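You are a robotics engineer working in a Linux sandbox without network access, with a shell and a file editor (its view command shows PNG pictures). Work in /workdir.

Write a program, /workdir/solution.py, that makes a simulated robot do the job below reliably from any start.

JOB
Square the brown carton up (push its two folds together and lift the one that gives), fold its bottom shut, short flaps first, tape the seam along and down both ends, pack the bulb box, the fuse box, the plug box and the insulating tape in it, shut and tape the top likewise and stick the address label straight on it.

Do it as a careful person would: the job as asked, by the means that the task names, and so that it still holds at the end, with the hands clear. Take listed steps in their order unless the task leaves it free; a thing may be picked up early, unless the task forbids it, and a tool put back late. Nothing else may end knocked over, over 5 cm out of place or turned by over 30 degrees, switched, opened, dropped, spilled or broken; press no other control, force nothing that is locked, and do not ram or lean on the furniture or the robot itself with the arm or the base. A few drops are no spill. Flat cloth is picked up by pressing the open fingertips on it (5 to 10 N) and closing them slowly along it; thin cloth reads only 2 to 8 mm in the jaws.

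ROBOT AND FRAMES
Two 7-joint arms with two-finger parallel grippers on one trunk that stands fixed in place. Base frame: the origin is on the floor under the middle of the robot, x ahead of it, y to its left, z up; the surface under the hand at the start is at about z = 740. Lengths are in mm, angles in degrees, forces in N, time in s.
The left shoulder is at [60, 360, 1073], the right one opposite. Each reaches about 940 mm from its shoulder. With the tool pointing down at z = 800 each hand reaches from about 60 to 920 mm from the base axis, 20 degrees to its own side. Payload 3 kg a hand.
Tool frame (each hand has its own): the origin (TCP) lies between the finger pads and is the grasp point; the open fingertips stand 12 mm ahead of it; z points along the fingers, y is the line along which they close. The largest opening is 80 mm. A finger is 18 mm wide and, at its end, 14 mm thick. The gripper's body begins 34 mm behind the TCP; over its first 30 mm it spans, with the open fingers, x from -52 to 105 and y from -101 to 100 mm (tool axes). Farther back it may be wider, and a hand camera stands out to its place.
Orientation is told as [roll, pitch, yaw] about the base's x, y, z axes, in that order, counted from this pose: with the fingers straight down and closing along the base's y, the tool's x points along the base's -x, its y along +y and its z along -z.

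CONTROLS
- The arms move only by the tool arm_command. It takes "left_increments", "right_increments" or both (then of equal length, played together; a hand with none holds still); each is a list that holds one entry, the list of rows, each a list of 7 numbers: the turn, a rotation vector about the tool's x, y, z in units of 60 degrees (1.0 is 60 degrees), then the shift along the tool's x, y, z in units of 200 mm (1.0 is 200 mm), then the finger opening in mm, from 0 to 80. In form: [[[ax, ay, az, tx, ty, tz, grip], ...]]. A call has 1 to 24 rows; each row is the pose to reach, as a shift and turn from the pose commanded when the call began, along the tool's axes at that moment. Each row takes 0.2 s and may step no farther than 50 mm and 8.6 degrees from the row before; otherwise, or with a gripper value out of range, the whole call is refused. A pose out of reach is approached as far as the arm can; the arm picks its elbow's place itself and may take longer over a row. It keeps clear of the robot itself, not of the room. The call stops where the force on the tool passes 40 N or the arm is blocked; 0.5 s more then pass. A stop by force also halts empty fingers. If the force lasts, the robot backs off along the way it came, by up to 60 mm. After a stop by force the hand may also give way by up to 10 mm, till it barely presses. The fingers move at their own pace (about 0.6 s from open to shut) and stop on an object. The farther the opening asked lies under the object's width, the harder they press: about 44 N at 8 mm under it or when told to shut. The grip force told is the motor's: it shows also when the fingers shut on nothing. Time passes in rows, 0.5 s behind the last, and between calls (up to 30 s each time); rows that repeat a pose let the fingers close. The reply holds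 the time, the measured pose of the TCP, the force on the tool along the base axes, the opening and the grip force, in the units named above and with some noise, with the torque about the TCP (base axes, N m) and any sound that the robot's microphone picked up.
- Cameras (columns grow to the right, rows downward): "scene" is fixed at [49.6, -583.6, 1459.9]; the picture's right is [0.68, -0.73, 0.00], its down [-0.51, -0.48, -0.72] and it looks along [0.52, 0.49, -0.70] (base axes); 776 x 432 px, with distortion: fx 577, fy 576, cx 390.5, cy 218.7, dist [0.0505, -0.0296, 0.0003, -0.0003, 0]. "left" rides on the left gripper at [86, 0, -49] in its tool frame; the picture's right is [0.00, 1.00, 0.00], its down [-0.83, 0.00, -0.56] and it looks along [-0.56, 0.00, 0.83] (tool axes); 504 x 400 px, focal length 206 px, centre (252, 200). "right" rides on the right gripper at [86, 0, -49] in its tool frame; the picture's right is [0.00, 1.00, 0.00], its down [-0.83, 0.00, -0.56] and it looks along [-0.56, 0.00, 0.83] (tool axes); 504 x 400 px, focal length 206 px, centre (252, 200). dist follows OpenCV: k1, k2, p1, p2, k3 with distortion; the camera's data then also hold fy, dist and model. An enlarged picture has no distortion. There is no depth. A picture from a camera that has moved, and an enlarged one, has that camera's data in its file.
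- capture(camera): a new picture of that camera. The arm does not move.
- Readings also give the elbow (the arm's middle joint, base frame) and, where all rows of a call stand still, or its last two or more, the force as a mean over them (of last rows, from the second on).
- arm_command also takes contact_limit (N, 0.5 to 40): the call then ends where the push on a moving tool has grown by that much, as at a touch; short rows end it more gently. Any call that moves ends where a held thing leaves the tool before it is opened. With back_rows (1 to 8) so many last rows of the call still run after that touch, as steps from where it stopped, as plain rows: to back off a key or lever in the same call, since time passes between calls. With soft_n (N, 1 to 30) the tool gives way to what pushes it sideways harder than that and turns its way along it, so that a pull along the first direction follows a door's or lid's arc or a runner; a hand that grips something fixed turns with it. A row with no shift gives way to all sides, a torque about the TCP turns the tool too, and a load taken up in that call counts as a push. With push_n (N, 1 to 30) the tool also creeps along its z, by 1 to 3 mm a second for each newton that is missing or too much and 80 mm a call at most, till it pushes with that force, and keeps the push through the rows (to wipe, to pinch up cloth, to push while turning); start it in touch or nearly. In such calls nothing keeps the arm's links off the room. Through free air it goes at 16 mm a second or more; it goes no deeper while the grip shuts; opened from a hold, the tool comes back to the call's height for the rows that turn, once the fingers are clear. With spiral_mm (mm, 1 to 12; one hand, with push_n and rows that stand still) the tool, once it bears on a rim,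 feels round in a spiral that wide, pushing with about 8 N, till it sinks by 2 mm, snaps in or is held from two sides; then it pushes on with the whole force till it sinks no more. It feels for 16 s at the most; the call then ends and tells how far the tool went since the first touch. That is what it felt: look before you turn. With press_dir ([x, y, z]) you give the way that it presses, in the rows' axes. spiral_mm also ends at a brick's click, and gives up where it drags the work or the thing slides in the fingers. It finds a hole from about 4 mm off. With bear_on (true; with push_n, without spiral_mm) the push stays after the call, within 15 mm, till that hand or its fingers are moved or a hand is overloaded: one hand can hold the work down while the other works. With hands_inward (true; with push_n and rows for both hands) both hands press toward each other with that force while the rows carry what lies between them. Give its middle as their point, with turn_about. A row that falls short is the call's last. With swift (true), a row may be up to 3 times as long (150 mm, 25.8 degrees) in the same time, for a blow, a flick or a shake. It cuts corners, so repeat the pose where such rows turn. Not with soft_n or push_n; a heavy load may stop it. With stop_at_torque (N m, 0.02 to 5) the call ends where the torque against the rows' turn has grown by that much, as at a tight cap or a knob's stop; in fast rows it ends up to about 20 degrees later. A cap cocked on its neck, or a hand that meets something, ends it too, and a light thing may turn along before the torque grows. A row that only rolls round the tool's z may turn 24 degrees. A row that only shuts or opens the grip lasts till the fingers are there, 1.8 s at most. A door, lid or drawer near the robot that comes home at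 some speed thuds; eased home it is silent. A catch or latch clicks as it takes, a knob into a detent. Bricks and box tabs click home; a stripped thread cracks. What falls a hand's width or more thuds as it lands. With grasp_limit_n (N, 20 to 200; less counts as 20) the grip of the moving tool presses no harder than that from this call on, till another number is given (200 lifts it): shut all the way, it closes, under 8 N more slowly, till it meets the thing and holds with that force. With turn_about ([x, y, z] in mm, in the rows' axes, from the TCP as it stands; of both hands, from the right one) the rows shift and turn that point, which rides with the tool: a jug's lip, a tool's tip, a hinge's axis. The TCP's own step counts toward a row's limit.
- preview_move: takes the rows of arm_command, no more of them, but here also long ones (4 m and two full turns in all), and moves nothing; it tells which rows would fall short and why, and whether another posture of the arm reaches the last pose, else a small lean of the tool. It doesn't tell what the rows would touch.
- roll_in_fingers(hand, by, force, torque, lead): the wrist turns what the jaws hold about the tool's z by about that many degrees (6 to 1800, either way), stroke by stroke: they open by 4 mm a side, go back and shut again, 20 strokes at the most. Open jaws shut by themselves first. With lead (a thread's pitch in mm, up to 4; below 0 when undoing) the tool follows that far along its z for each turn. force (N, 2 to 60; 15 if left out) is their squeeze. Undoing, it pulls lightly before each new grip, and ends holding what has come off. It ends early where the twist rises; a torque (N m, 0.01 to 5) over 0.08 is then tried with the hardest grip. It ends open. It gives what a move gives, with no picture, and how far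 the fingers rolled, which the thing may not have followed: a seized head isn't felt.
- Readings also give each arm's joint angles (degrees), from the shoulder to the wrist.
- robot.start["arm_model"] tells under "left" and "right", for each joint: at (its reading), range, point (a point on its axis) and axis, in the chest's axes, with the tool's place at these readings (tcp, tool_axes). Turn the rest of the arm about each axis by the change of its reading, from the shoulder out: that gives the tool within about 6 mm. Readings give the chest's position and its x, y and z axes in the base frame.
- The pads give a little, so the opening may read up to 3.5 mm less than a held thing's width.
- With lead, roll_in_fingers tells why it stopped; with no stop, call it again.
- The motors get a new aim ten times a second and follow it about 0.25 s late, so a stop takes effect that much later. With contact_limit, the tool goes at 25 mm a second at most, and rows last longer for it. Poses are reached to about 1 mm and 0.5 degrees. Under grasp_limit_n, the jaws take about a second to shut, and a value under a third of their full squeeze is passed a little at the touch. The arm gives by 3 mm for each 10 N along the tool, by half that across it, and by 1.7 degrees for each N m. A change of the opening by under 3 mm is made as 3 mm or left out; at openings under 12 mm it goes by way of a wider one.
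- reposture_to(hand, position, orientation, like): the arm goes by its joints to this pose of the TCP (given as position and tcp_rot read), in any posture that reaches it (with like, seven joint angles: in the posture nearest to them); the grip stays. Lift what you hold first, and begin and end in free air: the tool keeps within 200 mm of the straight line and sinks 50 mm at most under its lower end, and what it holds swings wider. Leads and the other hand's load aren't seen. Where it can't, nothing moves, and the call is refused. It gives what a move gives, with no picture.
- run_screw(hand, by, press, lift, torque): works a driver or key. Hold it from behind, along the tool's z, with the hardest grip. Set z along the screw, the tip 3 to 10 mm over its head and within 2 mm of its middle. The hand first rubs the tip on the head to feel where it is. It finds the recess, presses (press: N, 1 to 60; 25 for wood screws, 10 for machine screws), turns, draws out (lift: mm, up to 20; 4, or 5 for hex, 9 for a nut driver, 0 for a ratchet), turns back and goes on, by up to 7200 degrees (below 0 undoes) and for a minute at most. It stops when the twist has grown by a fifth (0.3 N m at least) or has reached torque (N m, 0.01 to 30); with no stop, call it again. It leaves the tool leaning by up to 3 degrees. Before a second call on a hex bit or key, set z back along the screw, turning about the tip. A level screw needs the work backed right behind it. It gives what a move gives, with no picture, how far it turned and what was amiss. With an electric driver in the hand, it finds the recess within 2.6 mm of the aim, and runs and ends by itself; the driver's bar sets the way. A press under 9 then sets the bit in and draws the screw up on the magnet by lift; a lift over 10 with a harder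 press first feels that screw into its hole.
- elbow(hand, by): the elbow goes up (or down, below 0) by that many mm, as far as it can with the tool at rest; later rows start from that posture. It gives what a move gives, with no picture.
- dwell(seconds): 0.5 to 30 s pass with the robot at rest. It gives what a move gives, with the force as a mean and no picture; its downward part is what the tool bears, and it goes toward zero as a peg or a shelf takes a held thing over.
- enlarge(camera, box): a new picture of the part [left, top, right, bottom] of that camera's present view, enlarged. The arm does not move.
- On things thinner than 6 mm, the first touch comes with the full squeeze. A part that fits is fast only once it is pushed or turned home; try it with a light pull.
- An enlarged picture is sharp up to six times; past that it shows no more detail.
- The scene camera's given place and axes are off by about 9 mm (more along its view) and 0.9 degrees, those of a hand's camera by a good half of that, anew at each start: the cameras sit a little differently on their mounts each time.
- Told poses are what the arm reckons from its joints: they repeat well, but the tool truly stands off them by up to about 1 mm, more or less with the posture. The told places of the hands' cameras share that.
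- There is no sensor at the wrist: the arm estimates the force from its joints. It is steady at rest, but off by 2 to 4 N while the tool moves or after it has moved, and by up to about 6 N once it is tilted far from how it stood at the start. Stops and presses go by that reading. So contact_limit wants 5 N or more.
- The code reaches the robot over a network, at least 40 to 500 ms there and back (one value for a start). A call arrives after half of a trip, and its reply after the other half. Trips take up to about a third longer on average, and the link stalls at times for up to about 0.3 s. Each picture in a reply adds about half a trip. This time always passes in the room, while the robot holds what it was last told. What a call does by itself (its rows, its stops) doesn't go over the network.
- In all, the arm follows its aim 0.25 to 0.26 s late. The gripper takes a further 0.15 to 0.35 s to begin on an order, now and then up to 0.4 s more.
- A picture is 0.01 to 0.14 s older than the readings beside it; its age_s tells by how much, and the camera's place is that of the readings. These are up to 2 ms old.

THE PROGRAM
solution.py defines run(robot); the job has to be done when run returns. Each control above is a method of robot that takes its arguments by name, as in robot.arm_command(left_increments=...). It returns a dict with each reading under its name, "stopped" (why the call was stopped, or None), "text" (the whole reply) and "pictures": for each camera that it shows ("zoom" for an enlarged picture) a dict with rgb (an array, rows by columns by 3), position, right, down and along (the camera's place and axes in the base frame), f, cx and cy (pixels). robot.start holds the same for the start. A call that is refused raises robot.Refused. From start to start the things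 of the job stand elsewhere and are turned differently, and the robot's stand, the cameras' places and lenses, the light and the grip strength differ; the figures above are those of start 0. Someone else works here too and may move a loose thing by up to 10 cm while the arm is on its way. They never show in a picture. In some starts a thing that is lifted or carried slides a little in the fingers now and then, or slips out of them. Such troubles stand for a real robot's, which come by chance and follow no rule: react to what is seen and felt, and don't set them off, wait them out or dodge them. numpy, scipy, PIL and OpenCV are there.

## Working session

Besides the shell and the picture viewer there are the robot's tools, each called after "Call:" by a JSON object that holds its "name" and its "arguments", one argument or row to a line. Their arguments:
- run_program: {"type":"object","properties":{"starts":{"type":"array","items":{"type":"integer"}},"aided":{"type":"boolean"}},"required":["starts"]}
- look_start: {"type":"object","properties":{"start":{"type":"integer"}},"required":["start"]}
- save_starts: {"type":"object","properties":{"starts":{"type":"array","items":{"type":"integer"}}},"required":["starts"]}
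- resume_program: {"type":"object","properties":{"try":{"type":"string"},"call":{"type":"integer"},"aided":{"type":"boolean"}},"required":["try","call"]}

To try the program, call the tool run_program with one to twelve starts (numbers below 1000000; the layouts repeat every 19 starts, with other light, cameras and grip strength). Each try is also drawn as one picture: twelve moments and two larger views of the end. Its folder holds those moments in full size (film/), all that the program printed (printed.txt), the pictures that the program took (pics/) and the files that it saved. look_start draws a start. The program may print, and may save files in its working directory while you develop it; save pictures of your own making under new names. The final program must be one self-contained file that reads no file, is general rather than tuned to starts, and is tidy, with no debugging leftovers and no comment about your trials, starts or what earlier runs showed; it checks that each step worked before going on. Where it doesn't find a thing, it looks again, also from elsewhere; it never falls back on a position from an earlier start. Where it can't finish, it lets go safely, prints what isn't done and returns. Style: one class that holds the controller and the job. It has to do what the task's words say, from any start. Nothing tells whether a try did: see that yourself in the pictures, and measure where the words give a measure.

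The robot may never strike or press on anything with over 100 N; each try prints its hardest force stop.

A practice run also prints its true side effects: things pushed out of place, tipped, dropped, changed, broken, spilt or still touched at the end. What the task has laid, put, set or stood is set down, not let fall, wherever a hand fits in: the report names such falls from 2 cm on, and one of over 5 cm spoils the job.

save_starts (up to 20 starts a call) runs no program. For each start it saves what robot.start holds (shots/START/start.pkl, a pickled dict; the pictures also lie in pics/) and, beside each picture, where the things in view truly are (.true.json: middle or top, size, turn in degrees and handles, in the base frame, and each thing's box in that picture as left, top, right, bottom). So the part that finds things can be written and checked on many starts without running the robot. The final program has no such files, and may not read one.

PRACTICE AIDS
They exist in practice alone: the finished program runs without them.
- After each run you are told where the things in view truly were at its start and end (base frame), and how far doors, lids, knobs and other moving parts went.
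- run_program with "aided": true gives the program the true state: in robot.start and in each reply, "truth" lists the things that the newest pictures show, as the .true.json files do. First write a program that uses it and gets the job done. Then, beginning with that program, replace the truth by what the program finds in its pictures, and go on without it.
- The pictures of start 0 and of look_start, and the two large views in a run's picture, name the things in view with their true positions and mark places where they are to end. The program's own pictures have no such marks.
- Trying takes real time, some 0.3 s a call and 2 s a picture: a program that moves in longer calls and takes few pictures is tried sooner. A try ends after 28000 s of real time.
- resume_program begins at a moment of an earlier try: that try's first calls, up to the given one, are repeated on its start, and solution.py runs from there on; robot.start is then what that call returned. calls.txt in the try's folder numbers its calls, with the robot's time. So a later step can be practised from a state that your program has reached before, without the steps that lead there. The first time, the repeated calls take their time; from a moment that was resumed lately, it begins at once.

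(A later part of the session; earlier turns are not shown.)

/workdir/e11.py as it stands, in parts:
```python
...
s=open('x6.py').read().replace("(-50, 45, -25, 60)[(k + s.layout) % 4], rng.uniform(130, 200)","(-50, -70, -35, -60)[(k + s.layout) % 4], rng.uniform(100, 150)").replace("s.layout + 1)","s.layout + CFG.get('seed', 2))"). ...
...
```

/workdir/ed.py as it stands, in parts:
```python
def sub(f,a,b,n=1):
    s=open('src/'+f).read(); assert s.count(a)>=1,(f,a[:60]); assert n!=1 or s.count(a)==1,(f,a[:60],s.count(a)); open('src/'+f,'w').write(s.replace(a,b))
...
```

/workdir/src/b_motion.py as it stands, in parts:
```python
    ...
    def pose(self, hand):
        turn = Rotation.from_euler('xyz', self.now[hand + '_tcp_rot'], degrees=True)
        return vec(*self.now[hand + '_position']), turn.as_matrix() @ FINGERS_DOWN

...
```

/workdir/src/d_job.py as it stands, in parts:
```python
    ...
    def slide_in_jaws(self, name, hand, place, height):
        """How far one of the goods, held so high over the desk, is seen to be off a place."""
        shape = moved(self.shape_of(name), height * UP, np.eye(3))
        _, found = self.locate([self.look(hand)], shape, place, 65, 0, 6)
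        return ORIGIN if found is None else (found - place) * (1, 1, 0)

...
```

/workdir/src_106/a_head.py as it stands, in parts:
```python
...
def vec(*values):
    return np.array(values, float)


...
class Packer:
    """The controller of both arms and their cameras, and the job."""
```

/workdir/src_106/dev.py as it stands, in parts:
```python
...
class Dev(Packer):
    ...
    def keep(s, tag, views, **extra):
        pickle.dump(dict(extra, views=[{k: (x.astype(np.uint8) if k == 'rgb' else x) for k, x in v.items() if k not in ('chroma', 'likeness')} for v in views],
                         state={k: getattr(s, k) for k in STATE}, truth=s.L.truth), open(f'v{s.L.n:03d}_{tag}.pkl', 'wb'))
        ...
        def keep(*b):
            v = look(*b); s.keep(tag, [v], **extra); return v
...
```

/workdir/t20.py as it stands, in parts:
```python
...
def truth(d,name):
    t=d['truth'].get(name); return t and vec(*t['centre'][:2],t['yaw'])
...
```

```bash
cd /workdir && ls && diff <(cat src_106/d_job.py) src/d_job.py; diff src_106/b_motion.py src/b_motion.py; wc -l src/*.py
```

```text
__pycache__
base.py
d0.txt
d1.txt
dbg.py
dr.sh
dry
dry.py
dry2.py
dryall.txt
e1.py
e10.py
e11.py
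e12.py
e13.py
e14.py
e15.py
e16.py
e2.py
e3.py
e4.py
e5.py
e6.py
e7.py
e8.py
e9.py
ed.py
extra.json
final_107.py
gapat.py
gun.py
jm.py
k1.py
k2.py
k3.py
k4.py
k5.py
kin.py
last.sh
lastlog.py
lay.py
lb.py
lg.py
mem.sh
mk.py
mk.sh
mkworld.py
montage.py
mounts19.pkl
ortho.py
pics
pk.py
plan.py
pr.py
runs
shots
show.py
sm.py
smoke.py
solution.py
sq.py
src
src_072
src_074
src_076
src_077
src_088
src_090
src_094
src_096
src_102
src_104
src_106
start0
sv.py
t1.py
t10.py
t11.py
t12.py
t13.py
t14.py
t15.py
t16.py
t17.py
t18.py
t19.py
t2.py
t20.py
t21.py
t22.py
t23.py
t24.py
t25.py
t26.py
t27.py
t28.py
t29.py
t3.py
t30.py
t31.py
t32.py
t33.py
t34.py
t35.py
t36.py
t37.py
t38.py
t39.py
t4.py
t40.py
t41.py
t5.py
t6.py
t7.py
t8.py
t9.py
top.py
tp.py
truth19.json
v
vt.py
world.py
x1.py
x10.py
x11.py
x12.py
x2.py
x3.py
x4.py
x5.py
x6.py
x7.py
x8.py
x9.py
887c887
<                 self.pick_up(hand, name, functools.partial(self.set_down, name, hand, grasp, self.places[name]))
---
>                 self.pick_up(hand, name, functools.partial(self.set_down, name, hand, grasp, grasp, self.places[name]))
896,897c896,908
<     def set_down(self, name, hand, release, place, below=0, above=15):
<         """Lowers one of the goods till it bears on something, which may be so much below or above what is planned."""
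---
>     def slide_in_jaws(self, name, hand, place, height):
>         """How far one of the goods, held so high over the desk, is seen to be off a place."""
>         shape = moved(self.shape_of(name), height * UP, np.eye(3))
>         _, found = self.locate([self.look(hand)], shape, place, 65, 0, 6)
>         return ORIGIN if found is None else (found - place) * (1, 1, 0)
> 
>     def set_down(self, name, hand, grasp, release, place):
>         """Lowers one of the goods till it bears on something.  One that has slid in the jaws is taken anew before
>         it goes into the carton.  In a jumbled carton it may bear on anything, so long as the flaps can shut."""
>         height = release[0][2] - grasp[0][2]
>         inside, below, above = height > CARD / 2, 0, 15
>         if inside and self.jumbled:
>             below, above = height, self.top() - TABLE - 10 - height - self.lies[name][2]
899a911,920
>         slide = self.slide_in_jaws(name, hand, place, height + 150)
>         if np.linalg.norm(slide) > 8:
>             if inside and self.retakes < 3:
>                 self.retakes += 1
>                 raise RuntimeError('the ' + name + ' has slid in the jaws')
>             if inside or self.tightness([shifted(release, -slide)], self.obstacles())[0] >= NO_GO:
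>                 place, self.jumbled = place + slide, self.jumbled or inside
>             else:
>                 release = shifted(release, -slide)
>                 self.play([{hand: [shifted(release, 150 * UP, 0)]}])
904c925,927
<             self.packing_side *= -1
---
>             if inside and self.jumbled:
>                 self.packing_side *= -1
>             self.jumbled |= inside
923,927c946
<             if inside and self.jumbled:
<                 height = release[0][2] - grasp[0][2]
<                 self.set_down(name, hand, release, place, height, self.top() - TABLE - 10 - height - self.lies[name][2])
<             else:
<                 self.set_down(name, hand, release, place)
---
>             self.set_down(name, hand, grasp, release, place)
19c19
<         self.packed, self.jumbled, self.packing_side = set(), False, 1
---
>         self.packed, self.jumbled, self.packing_side, self.retakes = set(), False, 1, 0
   339 src/a_head.py
   364 src/b_motion.py
   239 src/c2_find.py
   220 src/c_vision.py
  1127 src/d_job.py
   148 src/dev.py
  2437 total
```

```bash
cd /workdir && cat src/dev.py && cat mk.py
```

```text
# ======================= development only =======================
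import os, pickle, base64, time, traceback, re
np.set_printoptions(linewidth=250, suppress=True, precision=1)
class Logged:
    def __init__(s, robot):
        s._r = robot; s.start = robot.start; s.Refused = robot.Refused; s.f = open('log.txt', 'w'); s.n = CFG.get('call', 0); s.truth = {}
        s._t(robot.start)
    def _t(s, r):
        t = r.get('truth')
        if t:
            for x in (t['things'] if isinstance(t, dict) else t): s.truth[x['name'].replace('brown carton ', '')] = dict(x, n=s.n)
    def note(s, *a): print('#', re.sub(r' +', ' ', ' '.join(map(str, a))).replace('[ ', '[').replace('. ', ' ').replace('.]', ']'), file=s.f, flush=True)
    def __getattr__(s, name):
        fn = getattr(s._r, name)
        def call(**kw):
            s.n += 1
            try: r = fn(**kw)
            except Exception as e:
                print(s.n, name, 'EXC', e, file=s.f, flush=True); raise
            s._t(r)
            hs = [h for h in HANDS if h + '_increments' in kw or kw.get('hand') == h] or (HANDS if name == 'dwell' else [])
            o = {k: v for k, v in kw.items() if 'incr' not in k and k not in ('position', 'orientation', 'like', 'hand', 'box')}
            line = f"{s.n} {name[:7]} t{r.get('time') or 0:.0f} {o or ''} {'STOP ' + r['stopped'] if r.get('stopped') else ''}"
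            I = lambda v: [int(round(x)) for x in v]
            for h in hs: line += f" |{h[0]} {I(r[h+'_position'])} {I(r[h+'_tcp_rot'])} F{I(r[h+'_force'])} T{r[h+'_torque']} w{r[h+'_gripper_width']} g{r[h+'_grip_force']:.0f} q{I(r[h+'_joint angles'])}".replace(', ', ' ')
            extra = [l for l in r['text'].split('\n') if l and not l.startswith(('time', 'left_', 'right_', 'chest', 'left joints', 'right joints', 'truth', 'stops so far'))]
            if extra and name not in ('capture', 'enlarge'): line += ' >>' + ' / '.join(extra)[:300]
            print(line, file=s.f, flush=True)
            return r
        return call
STATE = ('aim', 'loads', 'mounts', 'things', 'places', 'desk', 'stance', 'skew', 'flaps', 'lens', 'chains', 'layout', 'lies', 'packed')
class Dev(Packer):
    def __init__(s, robot):
        s.L = Logged(robot); s.log = s.L.note; s.saved = []
        if 'state' in CFG:
            st = pickle.loads(base64.b64decode(CFG['state'])); s.chain_of = lambda start, h: st['chains'][h]
            s.L.start = dict(CFG['start'], pictures=st['lens'])
            Packer.__init__(s, s.L); s.__dict__.update(st); s.packed = set(s.packed)
            if 'label' in s.things: s.note('label', s.places['label'])
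        else:
            Packer.__init__(s, s.L); s.layout = None
    def true_place(s, name):
        t = s.L.truth.get({'tape gun': 'red tape gun', 'label': 'address label', 'leaflet': 'carton leaflet', 'carton': 'brown carton'}.get(name, name))
        if not t: return None
        c, yaw = vec(*t['centre']), t['yaw']
        if name == 'tape gun': c = c - 55 * heading(yaw) - 18 * cos(t.get('tilt', 0)) * heading(yaw + 90)
        if name == 'label': yaw += 90
        if name == 'leaflet': yaw += 90; c = c - 96 * heading(yaw)
        if name == 'carton':
            b = s.L.truth.get('back wall')
            if not b or b['n'] != t['n']: return None
            c = (c + b['centre']) / 2
        return vec(c[0], c[1], yaw)
    def error(s, name):
        t = s.true_place(name)
        if t is None: return vec(0, 0, 0)
        e = s.places[name] - t; e[2] = wrap(e[2], 180) * (name != 'insulating tape'); return e
    def angles_now(s):
        T = {k: v for k, v in s.L.truth.items() if v['n'] >= s.L.n - 1 and 'now' in v}
        side = 'bottom' if s.stance == 'inverted' else 'top'
        g = lambda k: '%.0f' % T[k]['now'] if k in T else '-'
        c = s.L.truth.get('brown carton', {})
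        return 'W' + '/'.join(g(k + ' wall') for k in ('left', 'back', 'right')) + ' F' + '/'.join(g(f'{k} {side} flap') for k in ('front', 'right', 'back', 'left')) + f" z{c.get('centre', [0] * 3)[2]} tilt{c.get('tilt')}"
    def peek(s, tag='', camera='right'):
        s.L.capture(camera=camera); s.log('peek', tag, s.angles_now())
    def look(s, hand, *a, **k):
        v = Packer.look(s, hand, *a, **k); v['n'] = s.L.n; return v
    def keep(s, tag, views, **extra):
        pickle.dump(dict(extra, views=[{k: (x.astype(np.uint8) if k == 'rgb' else x) for k, x in v.items() if k not in ('chroma', 'likeness')} for v in views],
                         state={k: getattr(s, k) for k in STATE}, truth=s.L.truth), open(f'v{s.L.n:03d}_{tag}.pkl', 'wb'))
    def survey(s):
        Packer.survey(s)
        t = s.L.truth.get('red tape gun')
        if t: s.layout = min(GUNS, key=lambda k: np.abs(vec(*GUNS[k]) - t['centre'][:2]).sum())
        s.log('survey layout', s.layout, 'desk', s.desk, *[f'{n}{s.error(n)}' for n in s.places if np.abs(s.error(n)).max() > 2.5])
        return True
    def measure_carton(s, views, *a, **g):
        s.keep('carton', views, args=a, guess=g); r = Packer.measure_carton(s, views, *a, **g); s.q.append('%s%.2f' % (g['stance'][:2], r[0])); return r
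    def see_carton(s, *o):
        s.q = []; before = (o[0] if o else {}).get('place', s.places['carton'])
        try: Packer.see_carton(s, *o)
        finally: s.log('carton', s.stance, s.places['carton'], 'moved', s.places['carton'] - before, 'err', s.error('carton'), 'skew %.1f' % s.skew, s.flaps.round(), *s.q, s.angles_now())
    def locate(s, views, *a, **k):
        r = Packer.locate(s, views, *a, **k); s.quality = r[0]; s.best_q = max(r[0], getattr(s, 'best_q', 0) * (views is getattr(s, 'last_views', None))); s.last_views = views; return r
    def find_near(s, hand, name, *a, **k):
        b = s.places[name]; r = Packer.find_near(s, hand, name, *a, **k); s.log('near', name, r, s.places[name] - b, s.places[name], 'err', s.error(name), 'q%.2f' % s.quality)
        s.keep('near', s.last_views, name=name)
        return r
    def find_again(s, name):
        s.log('again', name)
        try: Packer.find_again(s, name)
        finally: s.keep('again', getattr(s, 'last_views', []), name=name); s.log('again', name, s.places[name], s.lies.get(name), 'tilt', s.L.truth.get('red tape gun' if name == 'tape gun' else name, {}).get('tilt'), 'q%.2f' % getattr(s, 'best_q', 0), 'err', s.error(name), 'packed' * (name in s.packed))
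    def find_inside(s, views, name):
        s.keep('inside', views, name=name); r = Packer.find_inside(s, views, name); t = s.L.truth.get(name)
        s.log('inside', name, r, (vec(*t['centre']) - s.places['carton'] * (1, 1, 0)) @ yawed(s.places['carton'][2]) if t else '', t and t['n'] == s.L.n); return r
    def keeping(s, tag, fn, *a, **extra):
        look = s.look
        def keep(*b):
            v = look(*b); s.keep(tag, [v], **extra); return v
        s.look = keep
        try: return fn(s, *a)
        finally: del s.look
    def see_gun(s):
        r = s.keeping('gun', Packer.see_gun, pose=s.pose('right'), seat=s.seat)
        t = s.L.truth.get('red tape gun'); p, a = s.pose('right'); tr = None
        if t and t['n'] == s.L.n:
            c, h = (vec(*t['centre']) - p) @ a, (vec(*t['handles'][0]) - p) @ a
            piv = np.degrees(np.arctan2(c[2] - h[2], h[0] - c[0])); o = c - about(LEFT, piv) @ vec(-55, 18, 0); tr = vec(o[0], o[2], piv)
        s.log('gun', r, s.seat, 'true', tr, 'g%.0f' % s.now['right_grip_force']); return r
    def tape_seen(s, end):
        r = s.keeping('tape', Packer.tape_seen, end, end=end); s.log('tape', end, r[0], r[1]); return r
    def label_seen(s):
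        r = s.keeping('label', Packer.label_seen); t = s.true_place('label'); f = s.frame_of(False)
        s.log('label', r, 'true', None if t is None else (t - f) @ yawed(f[2]), s.L.truth.get('address label', {}).get('centre')); return r
    def press_tail(s, *a):
        n = s.rips; r = Packer.press_tail(s, *a); s.log('tail pry', r, 'rips', s.rips - n, 'w', s.opening('right')); return r
    def feel(s, hand, *a):
        r = Packer.feel(s, hand, *a); s.log('felt', r, 'w', s.opening(hand)); return r
    def station(s, *a, **k):
        p = Packer.station(s, *a, **k); s.log('station', p); return p
    def right_gun(s): s.log('RIGHT', s.lies['tape gun']); Packer.right_gun(s)
    def retrace(s): s.log('RETRACE'); Packer.retrace(s)
    def let_go(s):
        s.log('LETGO', s.held and s.held[:2])
        try: Packer.let_go(s)
        except Exception as e: s.log('FAIL', repr(e)[:150], '/'.join(f'{f.name}:{f.lineno}' for f in traceback.extract_tb(e.__traceback__)[1:])); raise
    def steps(s):
        def wrapped(i, name, step):
            def go():
                if not os.path.exists(f'state{i}.pkl'):
                    pickle.dump((s.L.n, {k: v for k, v in s.__dict__.items() if k not in ('robot', 'L', 'log', 'now', 'saved', 'chain_of', 'last_views', 'trail') and not callable(v)}), open(f'state{i}.pkl', 'wb'))
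                s.log('PHASE', i, name)
                try: r = step()
                except Exception as e:
                    s.log('FAIL', repr(e)[:150], '/'.join(f'{f.name}:{f.lineno}' for f in traceback.extract_tb(e.__traceback__)[1:])); raise
                if not r: s.log('NOT OK')
                return r
            return name, go
        a, b = CFG.get('first', 0), CFG.get('last', 99)
        return [wrapped(i, *x) if i <= b else wrapped(i, x[0], lambda: True) for i, x in enumerate(Packer.steps(s)) if a <= i <= b + 1]
def run(robot):
    if 'many' in CFG:
        r = CFG['start'] = dict(robot.start, **robot.dwell(seconds=0.5))
        CFG.update(min(CFG['many'], key=lambda c: np.abs(np.r_[r['left_position'], r['right_position']] - c['key']).sum())); CFG['call'] += 1
    try: globals().get('Exp', Dev)(robot).run()
    except Exception as e: print('CRASH', repr(e)[:200], '/'.join(f'{f.name}:{f.lineno}' for f in traceback.extract_tb(e.__traceback__)[-3:]))
"""mk.py [final] [last=N] [n=PHASES] [from=RUNDIR:PHASE,...] [exp=file]"""
import sys,json,pickle,base64,glob
A=dict(a.split('=') if '=' in a else (a,1) for a in sys.argv[1:])
src=''.join(open('src/'+f+'.py').read() for f in('a_head','b_motion','c_vision','c2_find','d_job'))
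if 'final' not in A:
    C={}
    if 'last' in A: C['last']=int(A['last'])
    if 'from' in A:
        C['many']=[]
        for x in A['from'].split(','):
            r,p=x.split(':'); d=sorted(glob.glob(f'runs/{r}*'),key=len)[0]; n,st=pickle.load(open(f'{d}/state{p}.pkl','rb'))
            p=int(p)+(int(p)>5 and r<'078'); st['lies']['tape gun']={1:0,-1:180}.get(st['lies']['tape gun'],st['lies']['tape gun'])
            c=dict(first=int(p),call=n,state=base64.b64encode(pickle.dumps(st)).decode(),key=[float(v) for h in('left','right') for v in st['aim'][h][0]])
            if 'n' in A: c['last']=int(p)+int(A['n'])-1
            C['many'].append(c); print(d.split('/')[1],'call',n)
    X=json.load(open('truth19.json'))
    src+=f"\nCFG={C!r}\nGUNS={ {int(k):v['red tape gun']['centre'][:2] for k,v in X.items()}!r}\n"+open('src/dev.py').read()
    if 'exp' in A: src+=open(A['exp']).read()
compile(src,'solution.py','exec'); open('solution.py','w').write(src)
```

```bash
cd /workdir && sed -n 690,1010p src/d_job.py
```

```text
    def tape_seen(self, end):
        """Whether tape covers one half of the seam, and on how many of three spots down that end it lies.
        Glare can hide it, so what isn't seen is looked for from another side too."""
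        frame = self.frame_of(False) + (0, 0, 90 - 90 * end)
        origin, axes = vec(frame[0], frame[1], self.top()), yawed(frame[2])
        wall = HALF_LENGTH + CARD
        corner = origin + axes @ vec(wall, 0, -10)
        spots = [(x, 0) for x in range(15, 101, 17)] + [(wall, z) for z in (-13, -30, -48)]

        def band(view, x, z):
            """Whether the colour changes at one edge of the band at least."""
            points = np.array([[(x, y + dy, z + dz) for dy in range(-3, 4) for dz in (-2, 0, 2)]
                               for y in (-34, -14, 14, 34)])
            colours = np.median(self.sample(view['chroma'], self.project(view, origin + points @ axes.T), np.nan), 1)
            return (np.linalg.norm(colours[[1, 2]] - colours[[0, 3]], axis=1) > 0.17).any()

        seen, azimuths = np.zeros(len(spots), bool), frame[2] + 180 + np.arange(-60, 61, 20)
        for _ in range(2):
            hand = self.face(corner, (230, 280), azimuths, (45, 55))
            view = self.look(hand, [solid(corner, ORIGIN)], 110)
            seen |= [band(view, *spot) for spot in spots]
            if seen[:6].sum() > 3 and seen[6:].all():
                break
            along = view['axes'][:, 2]
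            azimuths = azimuths[np.abs(wrap(azimuths - np.degrees(np.arctan2(along[1], along[0])))) > 30]
        return seen[:6].sum() > 3, seen[6:].sum()

    def taped(self):
        """Whether tape lies along the seam and down both ends.  After a second stroke, shorter tails will do."""
        self.see_carton({'flaps': SHUT})
        seams, tails = zip(*map(self.tape_seen, (1, -1)))
        if not any(seams):
            self.see_carton({'flaps': SPRUNG})
        return all(seams) and min(tails) >= (3 if self.strokes < 2 else 2)

    def tape(self):
        """Draws a length of tape, unless one has been drawn that is yet to be looked at."""
        if self.strokes == self.strokes_seen:
            self.fetch_gun()
            if self.stroke_costs([self.frame_of(False)], 150)[0] >= NO_GO:
                self.carry_to_tape()
            self.take_gun()
            self.stroke()
            self.strokes += 1
            self.return_gun()
        done = self.taped()
        self.strokes_seen = self.strokes
        return done

    def fetch_gun(self):
        """Takes the gun back to its place if it has been left elsewhere."""
        if self.gun_home is not None:
            self.take_gun()
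            self.return_gun()
        return self.gun_home is None

    # ------------------------------------------------------------------ packing

    def packing_costs(self, places):
        """How well the goods can be brought to a carton at each of the places."""
        def putting(hand, k):
            axes = yawed(-90 * k) @ FINGERS_DOWN @ about(LEFT, 18)
            return self.rate([{hand: [(vec(0, 10 * k, z), axes, 60) for z in (990, 800)]}], places)[0]

        puts = {hand: np.minimum(putting(hand, -1), putting(hand, 1)) for hand in HANDS}
        costs = 0
        for name in GOODS.keys() - self.packed:
            x, y, _ = self.places[name]
            spots = [(x, y, yaw) for yaw in range(0, 360, 45)]
            picks = {hand: np.sort(self.rate([{hand: [(UP * z, FINGERS_DOWN, 60) for z in (980, 790)]}], spots,
                                             but=list(self.things))[0])[2] for hand in HANDS}
            costs += np.minimum(np.min([picks[hand] + puts[hand] for hand in HANDS], 0), 30) / 2
            costs += penalty(np.linalg.norm(places[:, :2] - (x, y), axis=1), 260, 120) / 2
        return costs

    def inside_costs(self, points):
        """How tight the open carton is for sets of points that come down into it.  The long flaps give."""
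        frame = self.frame_of(False)
        _, aside, above = np.abs((points - vec(*frame[:2], 0)) @ yawed(frame[2])).T
        beyond, above = aside - HALF_WIDTH, above - self.top()
        least, most = (np.maximum(-beyond, above * sin(angle) - beyond * cos(angle)).min(0) for angle in (50, 78))
        return penalty(most, 10, 2) + 0.25 * np.maximum(3 - least, 0)

    @staticmethod
    def holding(size, point, yaw, holds, opening):
        """Poses of the hand on a thing that stands on a point.  A hold is a pitch, and a spot on the thing."""
        return [(point + max(size[2] + rise, 18) * UP - offset * heading(yaw),
                 yawed(yaw) @ FINGERS_DOWN @ about(LEFT, pitch), opening) for pitch, offset, rise in holds]

    @staticmethod
    def hull_of(poses):
        points = hand_points(poses[0][2])
        return np.array([position + points @ axes.T for position, axes, _ in poses])

    def tightness(self, poses, solids):
        """How near the hand comes to the solids and to the desk, on its way down to each of the poses."""
        points = self.hull_of(poses) + UP * np.arange(0, 71, 14)[:, None, None, None]
        near = [part for part in solids if gaps(poses[0][0], [part]) < 330]
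        return penalty(np.minimum(gaps(points, near), points[..., 2] - TABLE + 6).min((0, 2)), 9, 2)

    def grasps(self, name, source, solids, longest=100):
        """For each way round that the jaws can take one of the goods: its turn, holds, poses and their costs."""
        size, round_ = self.lies[name], name == 'insulating tape'
        for turn in range(0, 360, 30 if round_ else 90):
            length, width = size[:2] if turn % 180 == 0 else size[1::-1]
            if width <= 70 and length <= longest:
                reach = 0 if round_ else length / 2 - 12
                holds = np.array(list(itertools.product(
                    range(-10, 31, 5), np.unique(np.linspace(-reach, reach, 7)), (-4, 1))))
                poses = self.holding(size, vec(*source[:2], TABLE), source[2] + turn, holds, min(80, width + 20))
                costs = self.tightness(poses, solids) + np.abs(holds + (0, 0, 4)) @ (0.02, 0.05, 0.6) + 0.04 * width
                for missed in self.missed:
                    costs += [25 * np.exp(-angle_between(axes, missed) / 25) for _, axes, _ in poses]
                if costs.min() < NO_GO:
                    yield turn, holds, poses, costs

    def crowding(self, place):
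        """How much an open carton at the place hinders the taking of the goods that are yet to be packed."""
        carton, names = placed(carton_shape('upright', 0, SPREAD), place), [n for n in GOODS if n not in self.packed]
        total = 0
        for number, name in enumerate(names):
            if gaps(vec(*self.places[name][:2], TABLE + 100), carton) < 130:
                solids = self.obstacles('carton', *names[:number + 1]) + carton
                total += min([40] + [costs.min() for *_, costs in self.grasps(name, self.places[name], solids)]) - 2
        return total

    def transfers(self, name, source, spot, yaws, longest=100):
        """Ways to take one of the goods from a place and set it on a spot, with the hand at one of the yaws
        there: (cost, hand, grasp, release, the thing's place after it), the best first."""
        others = self.obstacles(name, 'carton')
        solids = others + placed(self.shape_of('carton'), self.places['carton'])
        ways = []
        for (turn, holds, grasps, taking), yaw in itertools.product(self.grasps(name, source, solids, longest), yaws):
            releases = self.holding(self.lies[name], spot, yaw, holds, grasps[0][2])
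            if spot[2] > TABLE:
                costs = taking + self.inside_costs(self.hull_of(releases)) + self.tightness(releases, others)
            else:
                costs = taking + self.tightness(releases, solids)
            best = costs.argmin()
            for hand in HANDS * bool(costs[best] < NO_GO):
                reaching = sum(self.cost_of([{hand: [self.over(pose), pose]}], self.small_things())
                               for pose in (grasps[best], releases[best]))
                ways.append((costs[best] + reaching, hand, grasps[best], releases[best], vec(*spot[:2], yaw - turn)))
        return sorted((way for way in ways if way[0] < NO_GO), key=lambda way: way[0])

    @staticmethod
    def small_things():
        return (*GOODS, 'carton', 'label')

    @staticmethod
    def over(pose):
        return shifted(pose, UP * (975 - pose[0][2]))

    def packings(self, name, source):
        aside, under, longest = SLOTS[name]
        frame = self.frame_of(False)
        spot = frame * (1, 1, 0) + aside * self.packing_side * heading(frame[2] + 90)
        spot[2] = TABLE + CARD + (self.lies[under][2] if under else 0)
        return self.transfers(name, source, spot, [frame[2] - 90, frame[2] + 90], longest)

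    def next_transfer(self, name):
        """The way into the carton, or to a free spot from where there is one.  Also gives which of the two."""
        source = self.places[name]
        direct = self.packings(name, source)
        if direct and direct[0][0] < 28:
            return direct[0], True
        frame = self.frame_of(False)
        spots = np.array([(x, y, TABLE) for x in np.arange(self.desk + 55, 700, 25) for y in np.arange(-200, 300, 25)])
        costs = (penalty(gaps(spots + 10 * UP, self.obstacles(name)), 110, 50)
                 + 0.01 * np.linalg.norm(spots[:, :2] - (450, frame[1] + 200), axis=1))
        best = (direct[0][0], direct[0], True) if direct else (2 * NO_GO, None, False)
        for _ in range(5):
            spot = spots[costs.argmin()]
            costs[np.linalg.norm(spots - spot, axis=1) < 60] += NO_GO
            for way in self.transfers(name, source, spot, [-90, -45, 0, 45, 90])[:6]:
                onward = self.packings(name, way[4])
                if onward and way[0] + onward[0][0] + 8 < best[0]:
                    best = (way[0] + onward[0][0] + 8, way, False)
            if best[0] < 30:
                break
        return best[1:]

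    def take(self, name, hand, grasp):
        """Looks at one of the goods from close by and lifts it.  False if it has to be tried anew."""
        self.stage([{hand: [self.over(grasp), grasp]}], self.small_things())
        self.play([{hand: [shifted(grasp, 110 * UP)]}])
        before = self.places[name]
        if not self.find_near(hand, name, 6):
            if np.linalg.norm(self.places[name] - before) < 6:
                self.missed.append(grasp[1])
            return False
        turn = yawed(self.places[name][2] - before[2])
        grasp = self.places[name] * (1, 1, 0) + turn @ (grasp[0] - before * (1, 1, 0)), turn @ grasp[1], grasp[2]
        self.play([{hand: [shifted(grasp, 35 * UP)]}])
        if self.lower(hand, grasp, 9):
            self.grip(hand, 0, grasp_limit_n=20)
            if min(abs(self.opening(hand) - side) for side in self.lies[name][:2]) < 5:
                self.pick_up(hand, name, functools.partial(self.set_down, name, hand, grasp, grasp, self.places[name]))
                self.loads[hand] = np.array([(0, 0, 10, 55)])
                self.play([{hand: [shifted(self.over(grasp), 0, 0)]}])
                return True
        self.missed.append(grasp[1])
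        self.retrace()
        self.find_again(name)
        return False

    def slide_in_jaws(self, name, hand, place, height):
        """How far one of the goods, held so high over the desk, is seen to be off a place."""
        shape = moved(self.shape_of(name), height * UP, np.eye(3))
        _, found = self.locate([self.look(hand)], shape, place, 65, 0, 6)
        return ORIGIN if found is None else (found - place) * (1, 1, 0)

    def set_down(self, name, hand, grasp, release, place):
        """Lowers one of the goods till it bears on something.  One that has slid in the jaws is taken anew before
        it goes into the carton.  In a jumbled carton it may bear on anything, so long as the flaps can shut."""
        height = release[0][2] - grasp[0][2]
        inside, below, above = height > CARD / 2, 0, 15
        if inside and self.jumbled:
            below, above = height, self.top() - TABLE - 10 - height - self.lies[name][2]
        self.stage([{hand: [shifted(self.over(release), 0, 0), shifted(release, 0, 0)]}], self.small_things())
        self.play([{hand: [shifted(release, 150 * UP, 0)]}])
        slide = self.slide_in_jaws(name, hand, place, height + 150)
        if np.linalg.norm(slide) > 8:
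            if inside and self.retakes < 3:
                self.retakes += 1
                raise RuntimeError('the ' + name + ' has slid in the jaws')
            if inside or self.tightness([shifted(release, -slide)], self.obstacles())[0] >= NO_GO:
                place, self.jumbled = place + slide, self.jumbled or inside
            else:
                release = shifted(release, -slide)
                self.play([{hand: [shifted(release, 150 * UP, 0)]}])
        self.lower(hand, shifted(release, (1 - below) * UP, 0), 14, 4 if below else 8)
        if not self.holds(hand):
            raise RuntimeError('the ' + name + ' has slipped out')
        if self.aim[hand][0][2] > release[0][2] + above:
            if inside and self.jumbled:
                self.packing_side *= -1
            self.jumbled |= inside
            self.play([{hand: [shifted(self.over(release), 0, 0)], 'step': 20}])
            raise RuntimeError('the ' + name + ' does not go down')
        opening = min(self.opening(hand) + 16, 80)
        self.grip(hand, opening, grasp_limit_n=200)
        self.put_down(hand, name, place)
        self.play([{hand: [shifted(self.over(release), 0, opening)], 'step': 20}])

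    def pack(self, name):
        for _ in range(4):
            if name in self.packed:
                break
            way, inside = self.next_transfer(name)
            if way is None:
                self.carry_for([self.raising(), self.packing_costs], False, 110, self.crowding)
                continue
            _, hand, grasp, release, place = way
            if not self.take(name, hand, grasp):
                continue
            self.set_down(name, hand, grasp, release, place)
            if inside:
                del self.things[name]
                if not self.find_inside([self.look(hand)], name):
                    self.find_again(name)
        return name in self.packed

    # ------------------------------------------------------------------ the label

    @staticmethod
    def label_pose(edge, flip, x, z, pitch, opening):
        """Fingers one over the other, their tips so far beyond and above the label's near edge."""
        axes = axes_from(vec(cos(pitch), 0, -sin(pitch)), flip * vec(sin(pitch), 0, cos(pitch)))
        return touching(edge + vec(x, 0, z), axes, vec(0, 0, 12), opening)

    def label_taking(self, hand, flip):
        def tips(*rows):
            return [self.label_pose(vec(-57, 0, LABEL_LEVEL), flip, x, z, 38, opening) for x, z, opening in rows]

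        return [{hand: tips((-50, 110, 30), (-35, 3, 30)), 'step': 15}, {hand: tips((14, 0, 30)), 'step': 5, 'hold': 1},
                {hand: tips((19, 12, 30)), 'step': 4}, {hand: tips((19, 13, 0)), 'hold': 6},
                {hand: tips((21, 28, 0), (27, 38, 0), (29, 51, 0), (35, 62, 0)), 'step': 4},
                {hand: tips((35, 150, 0)), 'step': 8}]

    def label_laying(self, hand, flip, azimuth=None):
        """With an azimuth, the left hand holds the carton from there while the finger is pulled off the glue."""
        def tips(*rows):
            return [self.label_pose(vec(-57, LABEL_ASIDE, self.top()), flip, *row) for row in rows]

        legs = [{hand: tips((48, 150, 38, 0), (48, 80, 38, 0)), 'step': 6, 'hold': 1},
                {hand: tips((47, 72, 38, 0), (36, 62, 38, 0), (30, 50, 40, 0), (28, 38, 42, 0), (26, 28, 46, 0),
                            (26, 20, 50, 0)), 'step': 3, 'hold': 1},
                {hand: tips((26, 20, 50, 12)), 'hold': 3}, {hand: tips((0, 45, 50, 12)), 'step': 3},
                {hand: tips((-30, 110, 50, 12)), 'step': 10}]
        if azimuth is None:
            return legs
        over, near, down = (self.holding_down(88, z, azimuth) for z in (90, 20, -4))
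        aside = shifted(over, vec(0, 90, 30))
        return [*legs[:2], {'left': [aside, over, near]}, {'left': [down], 'step': 6, 'hold': 2}, *legs[2:],
                {'left': [over], 'step': 15}]

    def laying_costs(self, places, tries=20):
        """How well the label can be laid at each of the places, best with the carton held."""
        return np.minimum(self.rate(self.label_laying('right', 1, 40), places, tries)[0] / 2,
                          self.rate(self.label_laying('left', 1), places, tries)[0] + 20)

    def label_access(self, place):
        return self.access(place, SHUT, at_place(self.label_taking('right', 1), self.places['label']), 'label')

    def label_pressing(self, hand, flip):
        """Both fingertips on each third of the label."""
        def tips(x, z):
            return touching(vec(x, LABEL_ASIDE, self.top() + z), yawed(90 - 90 * flip) @ FINGERS_DOWN, 12 * UP, 24)

        return [{hand: [tips(x, z) for z in heights]} for x in (-42, 0, 42) for heights in ((25, 6), (-6,), (25,))]

    def label_seen(self):
        """The label's place on the carton, from the carton's own; None if it isn't seen there."""
        frame = self.frame_of(False)
        hand = self.face(vec(*frame[:2], self.top()), (260, 320), range(-60, 61, 30), (75, 85))
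        view = self.look(hand, self.things['carton'], 20)
        shape = [solid((0, 0, self.top() - TABLE), (57, 38, 0.2), colour='white')]
        quality, place = self.locate([view], shape, frame, 90, 45, 10)
        return (place - frame) @ yawed(frame[2]) if quality > 0.15 else None
```

```bash
cd /workdir && cat src/c_vision.py
```

```text
    # ------------------------------------------------------------------ seeing

    @staticmethod
    def view_from(hand, picture, opening):
        """A picture with what the search needs: smoothed pixels, chroma and the hand's own fingers."""
        rgb = cv2.GaussianBlur(picture['rgb'].astype(np.float32), (0, 0), 0.8)
        logs = np.log(cv2.GaussianBlur(rgb, (0, 0), 0.8) + 4)
        eye = vec(*picture['position'])
        axes = np.column_stack([picture['right'], picture['down'], picture['along']])
        tool = axes @ CAMERA_AXES.T
        fingers = [solid((0, k * (opening / 2 + 14), -14), (13, 18, 29)) for k in (-1, 1)]
        fingers.append(solid((0, 0, -60), (26, 110, 30)))
        return {'hand': hand, 'rgb': rgb, 'chroma': logs[..., [0, 2]] - logs[..., [1]], 'likeness': {},
                'position': eye, 'axes': axes, 'f': picture['f'], 'centre': vec(picture['cx'], picture['cy']) - 0.5,
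                'fingers': moved(fingers, eye - tool @ CAMERA_AT, tool)}

    def camera(self, view, mounts=None):
        """The camera's place and axes, corrected for how it sits on its mount."""
        mount = (mounts or self.mounts)[view['hand']]
        return (view['position'] + view['axes'] @ mount[:3],
                view['axes'] @ Rotation.from_rotvec(np.radians(mount[3:])).as_matrix())

    def project(self, view, points, mounts=None):
        eye, axes = self.camera(view, mounts)
        local = (points - eye) @ axes
        depth = local[..., 2:]
        return view['centre'] + view['f'] * local[..., :2] / np.where(depth > 20, depth, 1e-3)

    @staticmethod
    def sample(image, pixels, outside=0.0):
        flat = np.clip(pixels, -1e4, 1e4).reshape(-1, pixels.shape[-2], 2).astype(np.float32)
        parts = [cv2.remap(image, flat[i:i + 30000], None, cv2.INTER_LINEAR, borderValue=(outside,) * 3)
                 for i in range(0, len(flat), 30000)]
        return np.concatenate(parts).reshape(pixels.shape[:-1] + image.shape[2:])

    def likeness(self, view, colour):
        """How much each pixel looks like the colour, from 0 to 1; nan where the fingers hide it."""
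        if colour not in view['likeness']:
            red, blue, red_spread, blue_spread = COLOURS[colour]
            off = ((view['chroma'] - (red, blue)) / (red_spread, blue_spread)) ** 2
            like = np.exp(-0.25 * off.sum(-1) ** 2 / 2).astype(np.float32)
            if colour == 'white':
                level = view['rgb'].mean(-1)
                like *= np.clip(level / np.percentile(level, 97) * 3 - 1, 0, 1)
            for finger in view['fingers'][:2]:
                hull = cv2.convexHull(np.clip(self.project(view, corners_of([finger])), -1e4, 1e4).astype(np.int32))
                cv2.fillConvexPoly(like, hull, float('nan'))
            view['likeness'][colour] = like
        return view['likeness'][colour]

    def colour_score(self, views, spots, places):
        """For each place, how well the spots (colour, weight, points of a shape) match the views."""
        places = np.asarray(places, float)
        score = np.zeros(len(places))
        for colour, weight, points in spots:
            world = laid_out(points, places)
            seen = np.concatenate([self.sample(self.likeness(view, colour), self.project(view, world), np.nan)
                                   for view in views], 1)
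            score += weight * np.nansum(seen, 1) / (np.isfinite(seen).sum(1) + 0.15 * len(points))
        return score

    @staticmethod
    def spots_of(shape):
        """Points on a shape that show its colours and, for a plain shape, points around it that must not."""
        rng, spots = np.random.default_rng(0), []
        colours = sorted({s[3] for s in shape if s[3]})
        for colour in colours:
            parts = [s for s in shape if s[3] == colour]
            points = []
            for centre, axes, half, _, sides in parts:
                local = rng.uniform(-1, 1, (max(60 // len(parts), 10), 3))
                if half.min() > 5 and axes[2, 2] > 0.5:
                    local[:, :2] *= 0.85 / np.linalg.norm(local[:, :2], np.inf if sides == 4 else 2, 1, True)
                    local[:, 2] = 1
                else:
                    local = np.sign(local) * np.abs(local) ** 0.4 * (0.93 if sides == 4 else 0.65)
                points.append(centre + local * half @ axes.T)
            points = np.vstack(points)
            lids = [s for s in shape if s[3] is None]
            if lids:
                points = points[ray_depths(1000 * UP, points, lids).min(1) > 1]
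            spots.append((colour, 1 / len(colours), points))
        if len(shape) < 5:
            centre, axes, half, colour, sides = shape[0]
            ring = np.array([heading(turn) for turn in range(0, 360, 12)])
            ring /= np.linalg.norm(ring, np.inf if sides == 4 else 2, 1, True)
            order = [1, 2, 0] if half.argmin() == 0 else [0, 1, 2]
            spots.append((colour, -0.6, centre + ring * (half[order] + 14) @ axes[:, order].T))
        return spots

    def search(self, views, shape, middle, reach, turn, step, others=(), count=3):
        """The few best places of a shape by its colours, within reach and turn of a place."""
        spots = self.spots_of(shape)
        radius = max(np.linalg.norm(points[:, :2], axis=1).max() for _, _, points in spots)
        steps = vec(step, step, min(np.degrees(step / radius), 30))

        def grid(centre, spans, pitch):
            lines = [c + p * np.arange(-(span // p), span // p + 1) for c, span, p in zip(centre, spans, pitch)]
            return np.array(list(itertools.product(*lines)))

        places = grid(middle, (*np.broadcast_to(reach, 2), turn), steps)
        places = places[gaps(np.column_stack([places[:, :2], np.full(len(places), TABLE + 25)]), others) > 8]
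        few = [(colour, weight, points[::6]) for colour, weight, points in spots]
        rough = np.concatenate([self.colour_score(views, few, places[i:i + 20000])
                                for i in range(0, len(places), 20000)])
        places = places[rough.argsort()[-4000:]]
        scores = self.colour_score(views, spots, places)
        found = []
        for _ in range(count):
            best = places[scores.argmax()]
            near = grid(best, steps * (1, 1, turn > 0), steps / 3.01)
            fine = self.colour_score(views, spots, near)
            found.append((fine.max(), near[fine.argmax()]))
            scores[(np.abs(places - best) < 2.5 * steps).all(1)] = -1
        return [(score, place) for score, place in found if score > 0.6 * max(s for s, _ in found)]

    def outline(self, view, solids, others, mounts=None):
        """Points on the visible outlines of the coloured solids: owner, own coordinates, image normal."""
        eye, camera_axes = self.camera(view, mounts)
        owners, spots, tangents = [], [], []
        for index, (centre, axes, half, colour, sides) in enumerate(solids):
            if colour is None:
                continue
            seen_from = (eye - centre) @ axes / half
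            corners, normals = prism(sides)
            front = normals @ seen_from[:2] > 1
            edges = [((*corners[i], -1), (*corners[i], 1)) for i in range(sides) if front[i] != front[i - 1]]
            edges += [((*corners[i], z), (*corners[(i + 1) % sides], z))
                      for z in (-1, 1) for i in range(sides) if front[i] != (z * seen_from[2] > 1)]
            scale = view['f'] / max(np.linalg.norm(eye - centre), 100)
            for start, end in np.array(edges).reshape(-1, 2, 3):
                tangent = axes @ ((end - start) * half)
                length = np.linalg.norm(tangent)
                number = min(int(length * scale / 6 + 0.7), 40) if length > 5 else 0
                for share in (np.arange(number) + 0.5) / max(number, 1):
                    owners.append(index)
                    spots.append(start + share * (end - start))
                    tangents.append(tangent)
        owners, spots = np.array(owners, int), np.array(spots).reshape(-1, 3)
        points = self.on_solids(solids, owners, spots)
        outward = np.cross(points - eye, np.array(tangents).reshape(-1, 3))
        inward = np.array([solids[i][0] for i in owners]).reshape(-1, 3) - points
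        outward *= -np.sign((outward * inward).sum(1, keepdims=True)) / np.linalg.norm(outward, axis=1, keepdims=True)
        distance = np.linalg.norm(points - eye, axis=1, keepdims=True)
        beside = points + outward * np.maximum(distance * 2.5 / view['f'], 2.5)
        free = ray_depths(eye, beside, solids).min(1) > 1 + 8 / distance[:, 0]
        free &= ray_depths(eye, points, list(others) + view['fingers']).min(1) > 1
        free &= (ray_depths(eye, points, solids) > 1 - 2 / distance).all(1)
        pixels = self.project(view, points, mounts)
        free &= ((pixels > 4) & (pixels < vec(*view['rgb'].shape[1::-1]) - 5)).all(1)
        normals = (outward @ camera_axes)[free, :2]
        return owners[free], spots[free], normals / np.linalg.norm(normals, axis=1, keepdims=True)

    @staticmethod
    def on_solids(solids, owners, spots):
        centres, axes, halves = stacked(solids)
        return centres[owners] + np.einsum('nij,nj->ni', axes[owners], spots * halves[owners])

    def edge_peaks(self, view, pixels, normals, colours, reach):
        """Offsets along the normals, and strengths, of the picture's edges near outline points."""
        offsets = np.arange(-reach - 2, reach + 3.0)
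        line = pixels[:, None] + normals[:, None] * offsets[:, None]
        across = (normals @ ((0, 1), (-1, 0)))[:, None]
        profile = sum(self.sample(view['rgb'], line + k * across, np.nan) for k in (-2, 0, 2)) / 3
        slope = np.nan_to_num(np.linalg.norm(profile[:, 2:] - profile[:, :-2], axis=-1))
        before, here, after = slope[:, :-2], slope[:, 1:-1], slope[:, 2:]
        peak = (here > before) & (here >= after)
        where = offsets[2:-2] + 0.5 * (before - after) / np.where(peak, before - 2 * here + after, -1) * peak
        contrast = (here / (np.nan_to_num(profile[:, 2:-2].mean(-1)) + 25)) ** 2
        inside = np.zeros(here.shape)
        for colour in set(colours):
            mine = colours == colour
            inside[mine] = self.sample(self.likeness(view, colour), line[mine, 2:-2] - 4 * normals[mine, None])
        return where, peak * contrast / (contrast + 0.012) * (0.3 + 0.7 * np.nan_to_num(inside))

    def fit(self, views, build, start, spread, others=(), reaches=(12, 6, 3)):
        """Adjusts the parameters of build(parameters) -> (solids, mounts) until its outlines lie on edges.
        Returns them, and for each solid how many outline points are visible and how many lie on an edge."""
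        start, spread = np.array(start, float), np.array(spread, float)
        now = start.copy()
        for reach in reaches:
            solids, mounts = build(now)
            nudged = [build(now + 0.05 * step) for step in np.eye(len(now))]
            rows = []
            for view in views:
                owners, spots, normals = self.outline(view, solids, others, mounts)
                if len(owners):
                    pixels = self.project(view, self.on_solids(solids, owners, spots), mounts)
                    shifts = [self.project(view, self.on_solids(s, owners, spots), m) - pixels for s, m in nudged]
                    colours = np.array([solids[i][3] for i in owners])
                    rows.append((owners, np.einsum('kni,ni->nk', np.array(shifts) / 0.05, normals),
                                 *self.edge_peaks(view, pixels, normals, colours, reach)))
            if not rows:
                return now, np.zeros(len(solids)), np.zeros(len(solids))
            owners, slopes, where, strength = (np.concatenate(part) for part in zip(*rows))
            change = np.zeros(len(now))
            for width in np.geomspace(reach / 2, reach / 4, 8):
                miss = where - (slopes @ change)[:, None]
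                pull = strength * np.exp(-0.5 * (miss / width) ** 2)
                pull /= pull.sum(1, keepdims=True) + 0.15
                weight = 0.25 / width ** 2
                normal = weight * slopes.T @ (slopes * pull.sum(1, keepdims=True)) + np.diag(spread ** -2)
                change = np.linalg.solve(normal, weight * slopes.T @ (pull * where).sum(1)
                                         + (start - now) / spread ** 2)
            now += change
        on_edge = (np.minimum(strength / 0.25, 1) * (np.abs(where - (slopes @ change)[:, None]) < 1.5)).max(1)
        return now, np.bincount(owners, minlength=len(solids)), np.bincount(owners, on_edge, len(solids))

    def locate(self, views, shape, middle, reach, turn, step, others=()):
        """How well the views show a rigid shape, and its place: None if they don't show it."""
        best = (0.0, None)
        for place in [middle] + [found for _, found in self.search(views, shape, middle, reach, turn, step, others, 5)]:
            place, seen, good = self.fit(views, lambda p: (placed(shape, p), None), place,
                                         (step, step, 15 if turn else 1e-3), others)
            colour = self.colour_score(views, self.spots_of(shape), [place])[0]
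            support = good.sum() / (seen.sum() + 5)
            if support > 0.3 and colour > (0.2 if support < 0.6 else 0.05) and colour * support ** 2 > best[0]:
                best = (colour * support ** 2, place)
        return best
```

```bash
cd /workdir && python3 - <<'E'
from ed import *
sub('dev.py',"    def keeping(s, tag","""    def slide_in_jaws(s, name, hand, place, height):
        r = Packer.slide_in_jaws(s, name, hand, place, height); t = s.L.truth.get(name)
        s.keep('held', s.last_views, name=name, place=place, height=height, pose=s.pose(hand))
        s.log('slide', name, r[:2], 'true', (vec(*t['centre']) - place * (1, 1, 0))[:2] if t and t['n'] == s.L.n else None, 'q%.2f' % s.quality); return r
    def keeping(s, tag""")
E
python3 mk.py from=105_start121:10,105_start122:10,105_start123:10,105_start127:10 n=4; ls runs | tail -25
```

```text
105_start121 call 308
105_start122 call 299
105_start123 call 354
105_start127 call 358
102_start116
103_start101
104_start112
105_start120
105_start121
105_start122
105_start123
105_start124
105_start125
105_start126
105_start127
105_start128
105_start129
106_start123
107_start130
107_start131
107_start132
107_start133
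107_start134
107_start135
107_start136
107_start137
107_start138
107_start140
108_start133
```

```bash
cd /workdir && python3 mk.py last=13
```

```text
(no output)
```

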